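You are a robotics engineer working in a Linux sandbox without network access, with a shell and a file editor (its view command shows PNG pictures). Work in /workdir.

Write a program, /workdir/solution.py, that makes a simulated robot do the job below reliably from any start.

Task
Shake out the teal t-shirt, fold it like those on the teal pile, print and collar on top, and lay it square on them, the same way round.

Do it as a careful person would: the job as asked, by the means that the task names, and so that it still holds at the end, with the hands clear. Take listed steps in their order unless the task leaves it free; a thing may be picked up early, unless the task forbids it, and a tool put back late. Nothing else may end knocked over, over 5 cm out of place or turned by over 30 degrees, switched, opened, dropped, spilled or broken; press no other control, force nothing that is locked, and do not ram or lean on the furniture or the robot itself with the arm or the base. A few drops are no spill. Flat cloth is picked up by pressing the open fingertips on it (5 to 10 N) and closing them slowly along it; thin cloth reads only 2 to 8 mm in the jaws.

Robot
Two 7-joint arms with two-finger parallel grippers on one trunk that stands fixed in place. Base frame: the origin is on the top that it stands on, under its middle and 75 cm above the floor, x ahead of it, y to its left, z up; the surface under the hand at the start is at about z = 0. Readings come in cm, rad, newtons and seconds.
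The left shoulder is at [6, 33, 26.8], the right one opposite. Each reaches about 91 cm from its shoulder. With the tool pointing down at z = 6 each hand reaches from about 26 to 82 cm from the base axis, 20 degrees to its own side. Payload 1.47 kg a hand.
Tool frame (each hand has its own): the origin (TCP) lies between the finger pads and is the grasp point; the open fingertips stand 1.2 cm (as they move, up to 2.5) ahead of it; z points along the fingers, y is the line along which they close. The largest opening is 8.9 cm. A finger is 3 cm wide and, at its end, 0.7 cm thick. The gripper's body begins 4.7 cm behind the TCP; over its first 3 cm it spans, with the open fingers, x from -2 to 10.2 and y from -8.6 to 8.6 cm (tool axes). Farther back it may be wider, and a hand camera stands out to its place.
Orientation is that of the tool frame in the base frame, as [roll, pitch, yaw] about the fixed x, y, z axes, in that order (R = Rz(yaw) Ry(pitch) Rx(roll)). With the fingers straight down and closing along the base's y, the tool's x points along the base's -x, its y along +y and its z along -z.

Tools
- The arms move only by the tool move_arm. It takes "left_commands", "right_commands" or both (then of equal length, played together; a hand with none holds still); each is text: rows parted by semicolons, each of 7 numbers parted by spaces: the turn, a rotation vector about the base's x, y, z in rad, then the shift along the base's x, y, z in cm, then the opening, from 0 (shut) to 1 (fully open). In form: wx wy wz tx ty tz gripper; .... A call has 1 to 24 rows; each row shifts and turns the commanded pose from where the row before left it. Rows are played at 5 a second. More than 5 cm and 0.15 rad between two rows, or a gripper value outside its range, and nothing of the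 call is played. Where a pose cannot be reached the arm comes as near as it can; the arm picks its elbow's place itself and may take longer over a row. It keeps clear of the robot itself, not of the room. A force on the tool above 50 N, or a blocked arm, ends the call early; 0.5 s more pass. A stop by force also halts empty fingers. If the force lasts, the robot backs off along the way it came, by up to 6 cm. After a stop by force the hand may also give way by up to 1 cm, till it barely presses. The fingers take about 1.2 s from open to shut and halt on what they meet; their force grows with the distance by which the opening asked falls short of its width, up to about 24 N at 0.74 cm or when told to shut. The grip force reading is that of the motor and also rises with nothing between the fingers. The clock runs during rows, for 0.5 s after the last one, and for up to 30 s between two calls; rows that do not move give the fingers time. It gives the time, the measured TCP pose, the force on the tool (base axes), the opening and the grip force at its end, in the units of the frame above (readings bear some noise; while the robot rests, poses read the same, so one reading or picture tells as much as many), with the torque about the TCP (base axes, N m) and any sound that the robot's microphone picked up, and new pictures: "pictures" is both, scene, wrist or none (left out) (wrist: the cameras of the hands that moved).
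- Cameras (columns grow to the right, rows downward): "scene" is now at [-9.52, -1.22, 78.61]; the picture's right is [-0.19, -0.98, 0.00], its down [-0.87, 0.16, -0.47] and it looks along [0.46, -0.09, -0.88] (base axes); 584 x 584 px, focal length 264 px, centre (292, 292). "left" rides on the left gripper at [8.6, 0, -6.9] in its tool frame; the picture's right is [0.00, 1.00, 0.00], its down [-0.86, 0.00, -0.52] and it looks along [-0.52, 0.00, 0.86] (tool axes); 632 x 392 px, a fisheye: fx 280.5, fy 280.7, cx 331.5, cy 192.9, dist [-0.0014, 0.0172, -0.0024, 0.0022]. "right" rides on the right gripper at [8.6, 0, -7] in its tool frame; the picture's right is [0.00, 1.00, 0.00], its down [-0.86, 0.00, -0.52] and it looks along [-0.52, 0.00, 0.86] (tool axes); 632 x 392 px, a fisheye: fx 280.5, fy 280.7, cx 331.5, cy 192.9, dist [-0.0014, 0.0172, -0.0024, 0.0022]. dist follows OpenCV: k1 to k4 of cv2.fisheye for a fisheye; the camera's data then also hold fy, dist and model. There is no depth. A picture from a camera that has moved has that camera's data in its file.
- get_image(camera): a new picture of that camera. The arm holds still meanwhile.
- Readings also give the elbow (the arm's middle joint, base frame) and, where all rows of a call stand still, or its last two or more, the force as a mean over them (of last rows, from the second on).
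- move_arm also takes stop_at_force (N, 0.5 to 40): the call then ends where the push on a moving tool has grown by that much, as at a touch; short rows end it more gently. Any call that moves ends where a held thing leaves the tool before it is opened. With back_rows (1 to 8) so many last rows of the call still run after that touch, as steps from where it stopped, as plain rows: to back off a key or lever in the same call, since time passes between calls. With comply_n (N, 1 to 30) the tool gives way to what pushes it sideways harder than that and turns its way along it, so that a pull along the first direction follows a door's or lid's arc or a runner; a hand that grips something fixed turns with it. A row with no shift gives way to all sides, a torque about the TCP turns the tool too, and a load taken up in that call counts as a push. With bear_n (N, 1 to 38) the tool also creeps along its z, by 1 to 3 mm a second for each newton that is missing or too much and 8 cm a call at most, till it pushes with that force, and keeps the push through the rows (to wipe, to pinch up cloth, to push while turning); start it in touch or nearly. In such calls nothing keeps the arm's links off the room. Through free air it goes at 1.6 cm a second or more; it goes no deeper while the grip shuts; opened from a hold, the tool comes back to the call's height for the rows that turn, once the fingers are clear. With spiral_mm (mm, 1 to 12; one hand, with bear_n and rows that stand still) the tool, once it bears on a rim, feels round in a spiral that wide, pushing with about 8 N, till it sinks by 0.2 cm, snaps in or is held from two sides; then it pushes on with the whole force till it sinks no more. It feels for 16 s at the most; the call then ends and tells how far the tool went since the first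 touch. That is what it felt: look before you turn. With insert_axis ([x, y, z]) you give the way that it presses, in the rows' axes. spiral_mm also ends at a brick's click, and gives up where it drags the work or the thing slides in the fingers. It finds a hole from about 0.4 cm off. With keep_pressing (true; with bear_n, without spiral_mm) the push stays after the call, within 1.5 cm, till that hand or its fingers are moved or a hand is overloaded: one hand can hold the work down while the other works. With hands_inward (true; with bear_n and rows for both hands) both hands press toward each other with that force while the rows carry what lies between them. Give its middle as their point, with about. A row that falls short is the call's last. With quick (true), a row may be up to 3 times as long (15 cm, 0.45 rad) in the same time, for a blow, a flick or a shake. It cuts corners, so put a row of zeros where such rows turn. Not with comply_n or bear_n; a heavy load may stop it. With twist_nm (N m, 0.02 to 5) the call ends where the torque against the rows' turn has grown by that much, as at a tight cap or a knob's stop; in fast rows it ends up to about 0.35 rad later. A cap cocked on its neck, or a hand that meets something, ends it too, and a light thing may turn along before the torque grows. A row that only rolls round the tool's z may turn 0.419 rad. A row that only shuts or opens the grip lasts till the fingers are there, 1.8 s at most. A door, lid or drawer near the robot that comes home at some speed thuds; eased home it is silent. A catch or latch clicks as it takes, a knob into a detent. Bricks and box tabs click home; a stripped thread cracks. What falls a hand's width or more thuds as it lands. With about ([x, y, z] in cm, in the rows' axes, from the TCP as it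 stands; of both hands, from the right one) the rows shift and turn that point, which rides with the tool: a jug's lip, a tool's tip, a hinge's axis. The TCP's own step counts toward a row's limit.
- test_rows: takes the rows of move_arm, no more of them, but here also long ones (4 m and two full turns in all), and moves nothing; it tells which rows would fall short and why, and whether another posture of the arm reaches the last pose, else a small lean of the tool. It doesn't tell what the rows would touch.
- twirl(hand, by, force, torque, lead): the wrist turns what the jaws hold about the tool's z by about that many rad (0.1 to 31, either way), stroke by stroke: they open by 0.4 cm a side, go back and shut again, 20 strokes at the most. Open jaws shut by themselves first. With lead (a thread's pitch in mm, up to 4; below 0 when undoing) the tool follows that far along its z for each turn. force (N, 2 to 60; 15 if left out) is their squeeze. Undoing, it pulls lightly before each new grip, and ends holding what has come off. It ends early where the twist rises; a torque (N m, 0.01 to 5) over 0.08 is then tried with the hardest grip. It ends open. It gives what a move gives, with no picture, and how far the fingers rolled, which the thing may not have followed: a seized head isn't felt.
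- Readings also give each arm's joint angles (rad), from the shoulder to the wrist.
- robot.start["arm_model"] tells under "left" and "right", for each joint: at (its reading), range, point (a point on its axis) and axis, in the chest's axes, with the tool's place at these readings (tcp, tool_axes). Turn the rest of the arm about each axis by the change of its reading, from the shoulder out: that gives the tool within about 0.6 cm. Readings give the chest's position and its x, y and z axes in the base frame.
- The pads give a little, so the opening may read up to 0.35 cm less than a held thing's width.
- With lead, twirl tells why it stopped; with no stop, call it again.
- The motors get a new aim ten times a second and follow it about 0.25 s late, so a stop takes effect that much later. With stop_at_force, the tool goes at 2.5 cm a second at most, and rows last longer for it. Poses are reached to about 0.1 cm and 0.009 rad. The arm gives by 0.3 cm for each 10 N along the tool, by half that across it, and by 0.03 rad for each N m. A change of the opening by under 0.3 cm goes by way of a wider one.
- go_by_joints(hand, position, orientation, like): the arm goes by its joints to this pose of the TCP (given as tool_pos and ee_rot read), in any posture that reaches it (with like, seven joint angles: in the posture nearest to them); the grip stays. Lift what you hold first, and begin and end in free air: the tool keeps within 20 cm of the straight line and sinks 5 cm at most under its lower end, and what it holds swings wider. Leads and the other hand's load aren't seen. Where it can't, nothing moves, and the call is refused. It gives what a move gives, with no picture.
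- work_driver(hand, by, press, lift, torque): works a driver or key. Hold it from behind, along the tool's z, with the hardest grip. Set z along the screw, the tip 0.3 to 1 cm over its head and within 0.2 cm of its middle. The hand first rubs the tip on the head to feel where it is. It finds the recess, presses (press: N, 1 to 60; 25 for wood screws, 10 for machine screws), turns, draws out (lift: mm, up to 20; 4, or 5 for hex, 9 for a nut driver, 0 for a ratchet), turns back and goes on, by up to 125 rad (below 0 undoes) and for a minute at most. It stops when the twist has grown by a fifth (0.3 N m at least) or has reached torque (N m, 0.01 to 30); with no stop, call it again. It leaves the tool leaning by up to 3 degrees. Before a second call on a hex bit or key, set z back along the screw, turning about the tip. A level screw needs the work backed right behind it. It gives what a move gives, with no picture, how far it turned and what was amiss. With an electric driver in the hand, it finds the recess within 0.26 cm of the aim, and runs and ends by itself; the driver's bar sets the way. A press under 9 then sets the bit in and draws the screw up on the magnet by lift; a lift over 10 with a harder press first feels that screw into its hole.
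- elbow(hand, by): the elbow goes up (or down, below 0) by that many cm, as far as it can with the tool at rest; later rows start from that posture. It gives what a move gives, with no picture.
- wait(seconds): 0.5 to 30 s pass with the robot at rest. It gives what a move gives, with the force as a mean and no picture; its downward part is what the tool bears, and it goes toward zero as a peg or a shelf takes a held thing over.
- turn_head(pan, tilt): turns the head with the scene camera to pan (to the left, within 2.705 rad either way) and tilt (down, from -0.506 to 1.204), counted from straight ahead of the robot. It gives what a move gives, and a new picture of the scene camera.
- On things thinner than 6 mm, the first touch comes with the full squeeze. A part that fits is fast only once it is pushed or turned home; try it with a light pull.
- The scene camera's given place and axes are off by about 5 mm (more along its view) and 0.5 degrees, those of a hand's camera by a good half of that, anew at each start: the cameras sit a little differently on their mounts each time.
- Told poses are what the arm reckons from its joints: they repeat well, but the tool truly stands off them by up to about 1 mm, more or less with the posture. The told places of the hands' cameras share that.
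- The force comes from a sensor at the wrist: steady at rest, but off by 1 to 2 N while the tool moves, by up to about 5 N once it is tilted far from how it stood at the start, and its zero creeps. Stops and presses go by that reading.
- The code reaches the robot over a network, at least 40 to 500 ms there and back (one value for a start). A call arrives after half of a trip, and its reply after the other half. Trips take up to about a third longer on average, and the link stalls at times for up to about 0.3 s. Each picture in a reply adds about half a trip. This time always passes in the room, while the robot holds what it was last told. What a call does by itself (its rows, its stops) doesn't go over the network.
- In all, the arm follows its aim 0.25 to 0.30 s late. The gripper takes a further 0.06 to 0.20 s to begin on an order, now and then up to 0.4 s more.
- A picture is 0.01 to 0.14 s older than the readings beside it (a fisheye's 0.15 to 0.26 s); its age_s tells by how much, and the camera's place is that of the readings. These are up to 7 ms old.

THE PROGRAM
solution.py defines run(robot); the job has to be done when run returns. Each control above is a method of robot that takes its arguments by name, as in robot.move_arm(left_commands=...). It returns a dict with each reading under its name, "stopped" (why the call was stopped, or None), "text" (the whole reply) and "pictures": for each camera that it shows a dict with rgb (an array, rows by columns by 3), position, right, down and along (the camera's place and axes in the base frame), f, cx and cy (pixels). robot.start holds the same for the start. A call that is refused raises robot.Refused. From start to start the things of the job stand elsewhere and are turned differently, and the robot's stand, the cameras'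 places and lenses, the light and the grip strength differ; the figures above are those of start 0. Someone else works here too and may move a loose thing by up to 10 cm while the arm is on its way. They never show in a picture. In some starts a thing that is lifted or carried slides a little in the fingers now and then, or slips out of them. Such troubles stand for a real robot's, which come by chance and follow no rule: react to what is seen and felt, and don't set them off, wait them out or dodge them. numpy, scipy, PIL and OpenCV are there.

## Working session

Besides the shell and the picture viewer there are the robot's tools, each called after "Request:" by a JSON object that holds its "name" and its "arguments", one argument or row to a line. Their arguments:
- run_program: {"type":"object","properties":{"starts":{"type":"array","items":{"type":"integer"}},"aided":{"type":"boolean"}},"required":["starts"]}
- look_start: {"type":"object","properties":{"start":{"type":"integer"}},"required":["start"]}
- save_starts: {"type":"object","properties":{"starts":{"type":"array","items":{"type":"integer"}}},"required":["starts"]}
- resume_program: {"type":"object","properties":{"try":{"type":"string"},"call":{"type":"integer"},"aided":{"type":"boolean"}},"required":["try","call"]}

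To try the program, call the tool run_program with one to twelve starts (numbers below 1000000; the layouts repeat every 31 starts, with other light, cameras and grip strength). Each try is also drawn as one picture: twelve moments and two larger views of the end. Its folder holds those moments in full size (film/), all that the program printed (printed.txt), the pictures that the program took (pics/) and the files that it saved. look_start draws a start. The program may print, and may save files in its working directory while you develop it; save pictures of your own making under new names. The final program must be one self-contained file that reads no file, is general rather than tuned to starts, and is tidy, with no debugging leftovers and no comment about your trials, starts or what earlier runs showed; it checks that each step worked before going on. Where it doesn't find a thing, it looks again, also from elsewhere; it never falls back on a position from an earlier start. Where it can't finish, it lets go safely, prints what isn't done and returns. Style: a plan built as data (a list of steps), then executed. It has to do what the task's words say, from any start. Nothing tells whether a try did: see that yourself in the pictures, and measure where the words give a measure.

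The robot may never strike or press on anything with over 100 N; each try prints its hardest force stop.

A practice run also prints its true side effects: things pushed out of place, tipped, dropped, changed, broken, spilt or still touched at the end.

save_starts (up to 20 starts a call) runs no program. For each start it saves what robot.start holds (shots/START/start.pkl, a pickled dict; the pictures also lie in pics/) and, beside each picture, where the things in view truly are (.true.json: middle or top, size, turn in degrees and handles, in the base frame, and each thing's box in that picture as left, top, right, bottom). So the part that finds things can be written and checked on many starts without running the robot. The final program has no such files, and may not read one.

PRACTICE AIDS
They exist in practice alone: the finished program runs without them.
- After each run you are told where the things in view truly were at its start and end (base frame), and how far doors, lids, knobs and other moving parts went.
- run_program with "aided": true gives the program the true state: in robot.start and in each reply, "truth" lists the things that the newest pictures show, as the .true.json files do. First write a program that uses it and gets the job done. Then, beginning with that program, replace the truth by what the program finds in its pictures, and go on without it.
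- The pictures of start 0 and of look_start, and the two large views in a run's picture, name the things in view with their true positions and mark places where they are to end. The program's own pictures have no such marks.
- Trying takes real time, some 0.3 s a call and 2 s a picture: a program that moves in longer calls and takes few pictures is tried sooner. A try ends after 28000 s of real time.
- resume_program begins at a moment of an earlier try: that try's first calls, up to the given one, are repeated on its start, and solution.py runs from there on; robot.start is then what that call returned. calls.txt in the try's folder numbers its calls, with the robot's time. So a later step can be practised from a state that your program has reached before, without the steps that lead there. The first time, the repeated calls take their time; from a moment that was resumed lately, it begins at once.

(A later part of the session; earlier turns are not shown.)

Request:
{"name": "run_program", "arguments": {
  "starts": [0,1,2,3,4,5,6,7,8,9,10,11],
  "aided": true
}}

```text
start 0: the program ran to its end; ended at 104 s after 45 calls; force stops 0; side effects: none; picture: runs/013_start0/film.png
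truly, at the start (base frame, cm): teal t-shirt middle [28.2, -5.0, 2.1], its own corners (two of the hem, then the upper outer ends) [[20.6, -2.0, 0.2], [31.6, 18.3, 0.2], [49.4, -16.7, 1.8], [11.9, 2.9, 0.3]], the middle of its top edge [25.8, -26.5, 0.2], 40% lying open; folded teal t-shirt middle [36.6, 41.4, 2.9], turned 91.0 degrees; folded teal t-shirt middle [34.9, 40.9, 0.9], turned 89.0 degrees
truly, at the end (base frame, cm): teal t-shirt middle [38.3, 42.1, 5.7], its own corners (two of the hem, then the upper outer ends) [[25.3, 32.0, 4.1], [24.5, 45.2, 4.2], [30.0, 45.1, 5.9], [31.5, 47.7, 7.0]], the middle of its top edge [21.5, 40.8, 4.5], 26% lying open; folded teal t-shirt middle [36.6, 41.4, 2.9], turned 91.0 degrees; folded teal t-shirt middle [34.9, 40.9, 0.9], turned 89.0 degrees

start 1: the program ran to its end; ended at 98 s after 45 calls; force stops 0; side effects: none; picture: runs/013_start1/film.png
truly, at the start (base frame, cm): teal t-shirt middle [29.8, -4.7, 2.1], its own corners (two of the hem, then the upper outer ends) [[22.7, -0.7, 0.2], [36.4, 17.8, 0.2], [49.2, -19.3, 1.8], [14.8, 5.4, 0.3]], the middle of its top edge [24.4, -25.7, 0.2], 40% lying open; folded teal t-shirt middle [36.6, 41.4, 2.9], turned 91.0 degrees; folded teal t-shirt middle [34.9, 40.9, 0.9], turned 89.0 degrees
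truly, at the end (base frame, cm): teal t-shirt middle [38.6, 41.7, 5.6], its own corners (two of the hem, then the upper outer ends) [[22.0, 36.8, 4.1], [26.0, 42.6, 4.2], [31.7, 42.3, 6.1], [31.7, 48.0, 5.7]], the middle of its top edge [22.6, 41.5, 4.1], 24% lying open; folded teal t-shirt middle [36.6, 41.4, 2.9], turned 91.0 degrees; folded teal t-shirt middle [34.9, 40.9, 0.9], turned 89.0 degrees

start 2: the program ran to its end; ended at 96 s after 45 calls; force stops 0; side effects: none; picture: runs/013_start2/film.png
truly, at the start (base frame, cm): teal t-shirt middle [31.5, -2.5, 2.1], its own corners (two of the hem, then the upper outer ends) [[23.8, 0.3, 0.2], [34.3, 20.8, 0.2], [53.0, -13.8, 1.8], [15.0, 5.0, 0.3]], the middle of its top edge [29.6, -24.1, 0.2], 40% lying open; folded teal t-shirt middle [36.7, 41.4, 2.9], turned 91.0 degrees; folded teal t-shirt middle [34.9, 40.9, 0.9], turned 89.0 degrees; circuit card middle [26.9, -51.5, 4.0], turned 90.0 degrees; microphone capsule middle [19.8, -51.5, 3.4], turned 90.0 degrees
truly, at the end (base frame, cm): teal t-shirt middle [38.2, 42.0, 5.8], its own corners (two of the hem, then the upper outer ends) [[25.1, 38.4, 4.1], [26.8, 44.9, 4.2], [28.0, 39.4, 5.6], [31.0, 47.7, 7.6]], the middle of its top edge [20.9, 38.3, 4.5], 26% lying open; folded teal t-shirt middle [36.7, 41.4, 2.9], turned 91.0 degrees; folded teal t-shirt middle [34.9, 40.9, 0.9], turned 89.0 degrees

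start 3: the program ran to its end; ended at 112 s after 51 calls; force stops 0; side effects: none; picture: runs/013_start3/film.png
truly, at the start (base frame, cm): teal t-shirt middle [31.1, -9.8, 2.1], its own corners (two of the hem, then the upper outer ends) [[24.2, -5.3, 0.2], [39.1, 12.3, 0.2], [49.5, -25.6, 1.8], [16.7, 1.2, 0.3]], the middle of its top edge [24.4, -30.4, 0.2], 40% lying open; folded teal t-shirt middle [36.7, 36.4, 2.9], turned 91.0 degrees; folded teal t-shirt middle [34.9, 35.9, 0.9], turned 89.0 degrees; circuit card middle [26.9, -56.5, 4.0], turned 90.0 degrees
truly, at the end (base frame, cm): teal t-shirt middle [39.7, 37.0, 5.3], its own corners (two of the hem, then the upper outer ends) [[23.1, 31.5, 4.1], [26.5, 41.4, 5.1], [33.2, 37.6, 4.4], [32.3, 42.7, 6.9]], the middle of its top edge [22.4, 34.9, 4.1], 27% lying open; folded teal t-shirt middle [36.7, 36.4, 2.9], turned 91.0 degrees; folded teal t-shirt middle [34.9, 35.9, 0.9], turned 89.0 degrees

start 4: the program ran to its end; ended at 109 s after 53 calls; force stops 0; side effects: none; picture: runs/013_start4/film.png
truly, at the start (base frame, cm): teal t-shirt middle [32.4, -14.6, 2.1], its own corners (two of the hem, then the upper outer ends) [[24.9, -11.2, 0.2], [37.0, 8.5, 0.2], [53.0, -27.4, 1.8], [16.5, -5.8, 0.3]], the middle of its top edge [28.9, -36.0, 0.2], 40% lying open; folded teal t-shirt middle [36.7, 31.4, 2.9], turned 91.0 degrees; folded teal t-shirt middle [34.9, 30.9, 0.9], turned 89.0 degrees; circuit card middle [26.9, -61.5, 4.0], turned 90.0 degrees; pop screen middle [9.5, -61.5, 10.3], turned 90.0 degrees; microphone capsule middle [19.8, -61.5, 3.4], turned 90.0 degrees
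truly, at the end (base frame, cm): teal t-shirt middle [38.7, 32.2, 5.4], its own corners (two of the hem, then the upper outer ends) [[25.6, 18.7, 4.1], [26.5, 37.2, 4.3], [29.7, 31.3, 5.4], [30.7, 37.3, 7.7]], the middle of its top edge [21.0, 30.9, 4.1], 29% lying open; folded teal t-shirt middle [36.7, 31.4, 2.9], turned 91.0 degrees; folded teal t-shirt middle [34.9, 30.9, 0.9], turned 89.0 degrees

start 5: the program ran to its end; ended at 39 s after 24 calls; force stops 0; side effects: studio tee on the floor; picture: runs/013_start5/film.png
truly, at the start (base frame, cm): teal t-shirt middle [30.2, -4.7, 2.1], its own corners (two of the hem, then the upper outer ends) [[22.3, -2.3, 0.2], [31.7, 18.8, 0.2], [52.3, -14.6, 1.8], [13.3, 1.9, 0.3]], the middle of its top edge [29.6, -26.3, 0.2], 40% lying open; folded teal t-shirt middle [36.6, 41.4, 2.9], turned 91.0 degrees; folded teal t-shirt middle [34.9, 40.9, 0.9], turned 89.0 degrees
truly, at the end (base frame, cm): teal t-shirt middle [71.4, -39.6, -72.8], its own corners (two of the hem, then the upper outer ends) [[48.6, -31.3, -74.8], [63.1, -39.0, -74.9], [84.5, -45.9, -74.9], [55.1, -46.8, -72.6]], the middle of its top edge [84.6, -50.5, -74.8], 26% lying open; circuit card middle [26.9, -51.5, 4.0], turned 90.0 degrees; microphone capsule middle [19.8, -51.5, 3.4], turned 90.0 degrees; folded teal t-shirt middle [36.6, 41.4, 2.9], turned 91.0 degrees; folded teal t-shirt middle [34.9, 40.9, 0.9], turned 89.0 degrees; parts rack middle [17.0, -51.5, 2.2], turned 90.0 degrees; rubber damper middle [24.0, -60.0, 0.5], turned 90.0 degrees; pop screen middle [9.5, -51.5, 10.3], turned 90.0 degrees; capsule deck middle [9.5, -60.0, 1.8], turned 90.0 degrees; microphone chassis on its stand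 middle [17.0, -73.0, 5.6], turned 90.0 degrees

start 6: the program ran to its end; ended at 95 s after 45 calls; force stops 0; side effects: none; picture: runs/013_start6/film.png
truly, at the start (base frame, cm): teal t-shirt middle [29.4, -3.2, 2.1], its own corners (two of the hem, then the upper outer ends) [[21.6, -0.4, 0.2], [32.0, 20.2, 0.2], [50.9, -14.2, 1.8], [12.8, 4.3, 0.3]], the middle of its top edge [27.7, -24.8, 0.2], 40% lying open; folded teal t-shirt middle [36.7, 41.4, 2.9], turned 91.0 degrees; folded teal t-shirt middle [34.9, 40.9, 0.9], turned 89.0 degrees
truly, at the end (base frame, cm): teal t-shirt middle [39.0, 42.2, 5.5], its own corners (two of the hem, then the upper outer ends) [[24.4, 33.8, 4.1], [26.5, 47.5, 4.3], [29.2, 41.7, 4.9], [30.7, 45.6, 6.2]], the middle of its top edge [21.6, 41.1, 4.1], 28% lying open; folded teal t-shirt middle [36.7, 41.4, 2.9], turned 91.0 degrees; folded teal t-shirt middle [34.9, 40.9, 0.9], turned 89.0 degrees

start 7: the program ran to its end; ended at 99 s after 45 calls; force stops 0; side effects: none; picture: runs/013_start7/film.png
truly, at the start (base frame, cm): teal t-shirt middle [31.8, -11.7, 2.1], its own corners (two of the hem, then the upper outer ends) [[24.7, -7.6, 0.2], [38.5, 10.8, 0.2], [51.1, -26.4, 1.8], [16.8, -1.5, 0.3]], the middle of its top edge [26.3, -32.7, 0.2], 40% lying open; folded teal t-shirt middle [36.7, 36.4, 2.9], turned 91.0 degrees; folded teal t-shirt middle [34.9, 35.9, 0.9], turned 89.0 degrees; circuit card middle [26.9, -56.5, 4.0], turned 90.0 degrees
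truly, at the end (base frame, cm): teal t-shirt middle [37.8, 37.0, 5.4], its own corners (two of the hem, then the upper outer ends) [[24.3, 28.5, 4.9], [25.7, 42.4, 4.2], [29.0, 35.5, 5.4], [28.3, 41.7, 6.2]], the middle of its top edge [19.9, 36.8, 4.1], 28% lying open; folded teal t-shirt middle [36.7, 36.4, 2.9], turned 91.0 degrees; folded teal t-shirt middle [34.9, 35.9, 0.9], turned 89.0 degrees

start 8: the program ran to its end; ended at 97 s after 47 calls; force stops 0; side effects: none; picture: runs/013_start8/film.png
truly, at the start (base frame, cm): teal t-shirt middle [32.7, -13.0, 2.1], its own corners (two of the hem, then the upper outer ends) [[25.5, -8.9, 0.2], [39.2, 9.7, 0.2], [52.2, -27.4, 1.8], [17.6, -2.9, 0.3]], the middle of its top edge [27.5, -34.0, 0.2], 40% lying open; circuit card middle [26.9, -61.5, 4.0], turned 90.0 degrees; microphone capsule middle [19.8, -61.5, 3.4], turned 90.0 degrees; folded teal t-shirt middle [36.7, 31.4, 2.9], turned 91.0 degrees; folded teal t-shirt middle [34.9, 30.9, 0.9], turned 89.0 degrees; pop screen middle [9.5, -61.5, 10.3], turned 90.0 degrees; rubber damper middle [24.0, -70.0, 0.5], turned 90.0 degrees; parts rack middle [17.0, -61.5, 2.2], turned 90.0 degrees
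truly, at the end (base frame, cm): teal t-shirt middle [41.0, -23.7, 0.8], its own corners (two of the hem, then the upper outer ends) [[47.5, 13.1, 0.9], [36.7, 11.1, 0.2], [46.4, -39.5, 0.1], [32.2, -40.8, 0.5]], the middle of its top edge [41.1, -54.6, 0.2], 50% lying open; circuit card middle [26.9, -61.5, 4.0], turned 90.0 degrees; microphone capsule middle [19.8, -61.5, 3.4], turned 90.0 degrees

start 9: the program ran to its end; ended at 97 s after 47 calls; force stops 0; side effects: none; picture: runs/013_start9/film.png
truly, at the start (base frame, cm): teal t-shirt middle [30.5, -14.4, 2.1], its own corners (two of the hem, then the upper outer ends) [[22.6, -12.1, 0.2], [31.5, 9.1, 0.2], [52.8, -24.0, 1.8], [13.4, -8.1, 0.3]], the middle of its top edge [30.3, -36.1, 0.2], 40% lying open; folded teal t-shirt middle [36.6, 31.4, 2.9], turned 91.0 degrees; folded teal t-shirt middle [34.9, 30.9, 0.9], turned 89.0 degrees; circuit card middle [26.9, -61.5, 4.0], turned 90.0 degrees; microphone capsule middle [19.8, -61.5, 3.4], turned 90.0 degrees; parts rack middle [17.0, -61.5, 2.2], turned 90.0 degrees
truly, at the end (base frame, cm): teal t-shirt middle [39.4, -24.3, 1.1], its own corners (two of the hem, then the upper outer ends) [[42.4, 11.7, 0.2], [36.6, 10.1, 0.2], [46.6, -39.3, 0.1], [32.7, -40.7, 0.6]], the middle of its top edge [41.0, -54.6, 0.2], 48% lying open; circuit card middle [26.9, -61.5, 4.0], turned 90.0 degrees; microphone capsule middle [19.8, -61.5, 3.4], turned 90.0 degrees

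start 10: the program ran to its end; ended at 93 s after 44 calls; force stops 0; side effects: none; picture: runs/013_start10/film.png
truly, at the start (base frame, cm): teal t-shirt middle [29.6, -4.5, 2.1], its own corners (two of the hem, then the upper outer ends) [[22.8, 0.1, 0.2], [37.8, 17.5, 0.2], [47.9, -20.4, 1.8], [15.3, 6.7, 0.3]], the middle of its top edge [22.8, -25.1, 0.2], 40% lying open; folded teal t-shirt middle [36.7, 41.4, 2.9], turned 91.0 degrees; folded teal t-shirt middle [34.9, 40.9, 0.9], turned 89.0 degrees
truly, at the end (base frame, cm): teal t-shirt middle [38.4, 41.7, 5.5], its own corners (two of the hem, then the upper outer ends) [[22.8, 35.0, 4.4], [25.0, 45.9, 4.3], [29.2, 41.0, 5.3], [30.4, 45.2, 6.3]], the middle of its top edge [21.3, 40.7, 4.1], 27% lying open; folded teal t-shirt middle [36.7, 41.4, 2.9], turned 91.0 degrees; folded teal t-shirt middle [34.9, 40.9, 0.9], turned 89.0 degrees

start 11: the program ran to its end; ended at 93 s after 44 calls; force stops 0; side effects: none; picture: runs/013_start11/film.png
truly, at the start (base frame, cm): teal t-shirt middle [30.6, -11.5, 2.1], its own corners (two of the hem, then the upper outer ends) [[23.2, -7.8, 0.2], [35.8, 11.5, 0.2], [50.9, -24.8, 1.8], [14.9, -2.3, 0.3]], the middle of its top edge [26.6, -32.7, 0.2], 41% lying open; folded teal t-shirt middle [36.6, 31.4, 2.9], turned 91.0 degrees; folded teal t-shirt middle [34.9, 30.9, 0.9], turned 89.0 degrees; circuit card middle [26.9, -61.5, 4.0], turned 90.0 degrees; microphone capsule middle [19.8, -61.5, 3.4], turned 90.0 degrees
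truly, at the end (base frame, cm): teal t-shirt middle [38.5, 32.4, 5.5], its own corners (two of the hem, then the upper outer ends) [[25.8, 25.7, 4.1], [26.6, 34.8, 4.2], [29.4, 29.7, 4.8], [30.9, 37.6, 7.8]], the middle of its top edge [21.4, 30.9, 4.1], 26% lying open; folded teal t-shirt middle [36.6, 31.4, 2.9], turned 91.0 degrees; folded teal t-shirt middle [34.9, 30.9, 0.9], turned 89.0 degrees
```

```bash
cd /workdir; for s in 0 1 2 3 4 5 6 7 8 9 10 11; do echo == $s; cat runs/013_start$s/printed.txt | cut -c1-250; done; ls runs/013_start0/pics; cat dev/vw.py
```

```text
== 0
== 1
== 2
== 3
== 4
== 5
== 6
== 7
== 8
== 9
== 10
== 11
000_left.json
000_left.png
000_right.json
000_right.png
000_scene.json
000_scene.png
001_scene.json
001_scene.png
005_right.json
005_right.png
006_left.json
006_left.png
008_left.json
008_left.png
009_right.json
009_right.png
021_right.json
021_right.png
022_left.json
022_left.png
024_left.json
024_left.png
025_right.json
025_right.png
037_left.json
037_left.png
038_right.json
038_right.png
041_left.json
041_left.png
042_right.json
042_right.png
044_scene.json
044_scene.png
046_scene.json
046_scene.png
047_scene.json
047_scene.png
049_scene.json
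049_scene.png
054_left.json
054_left.png
056_right.json
056_right.png
import sys,json,glob,os
sys.path.insert(0,'/workdir/dev')
from lib import *
def load(path):
    if not path.endswith('.png'): path+='.png'
    d=json.load(open(path[:-4]+'.json')); d={k:(np.array(v) if isinstance(v,list) else v) for k,v in d.items()}
    d['rgb']=cv2.imread(path)[...,::-1].copy(); return d
def bright(im,g=.7): return (255*(im/255.)**g).astype(np.uint8)
def save(name,im): cv2.imwrite('/workdir/view/'+name,np.ascontiguousarray(im[...,::-1]),[1,90] if name.endswith('jpg') else [])
def grid(ims,cols):
    h=max(i.shape[0] for i in ims); w=max(i.shape[1] for i in ims)
    ims=[np.pad(i,((0,h-i.shape[0]),(0,w-i.shape[1]),(0,0))) for i in ims]
    while len(ims)%cols: ims.append(np.zeros_like(ims[0]))
    return np.vstack([np.hstack(ims[i:i+cols]) for i in range(0,len(ims),cols)])
def label(im,t):
    im=np.ascontiguousarray(im); cv2.putText(im,t,(4,im.shape[0]-6),0,.5,(0,0,0),3); cv2.putText(im,t,(4,im.shape[0]-6),0,.5,(255,255,0),1); return im
def rundir(n):
    return sorted(glob.glob(f'/workdir/runs/{int(n):03d}_*'))[0]
def nth(run,s,cam,k):
    return load(sorted(glob.glob(f'/workdir/runs/{run:03d}_start{s}*/pics/*_{cam}.png'))[k])
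if __name__=='__main__':
    # vw.py RUN cols scale pattern...
    d=rundir(sys.argv[1]); cols=int(sys.argv[2]); sc=float(sys.argv[3]); ims=[]
    for pat in sys.argv[4:]:
        top=pat.startswith('T'); pat=pat.lstrip('T')
        for f in sorted(glob.glob(f'{d}/pics/{pat}*.png') if not pat.startswith('F') else glob.glob(f'{d}/film/{pat[1:]}*')):
            if pat.startswith('F'): im=cv2.imread(f)[...,::-1]
            else:
                p=load(f); im=topview(p,0.5,grid=True) if top else p['rgb']
            ims.append(label(cv2.resize(bright(im),None,fx=sc,fy=sc,interpolation=cv2.INTER_AREA if sc<1 else cv2.INTER_CUBIC),os.path.basename(f)[:-4]))
    save('v.jpg',grid(ims,cols))
```

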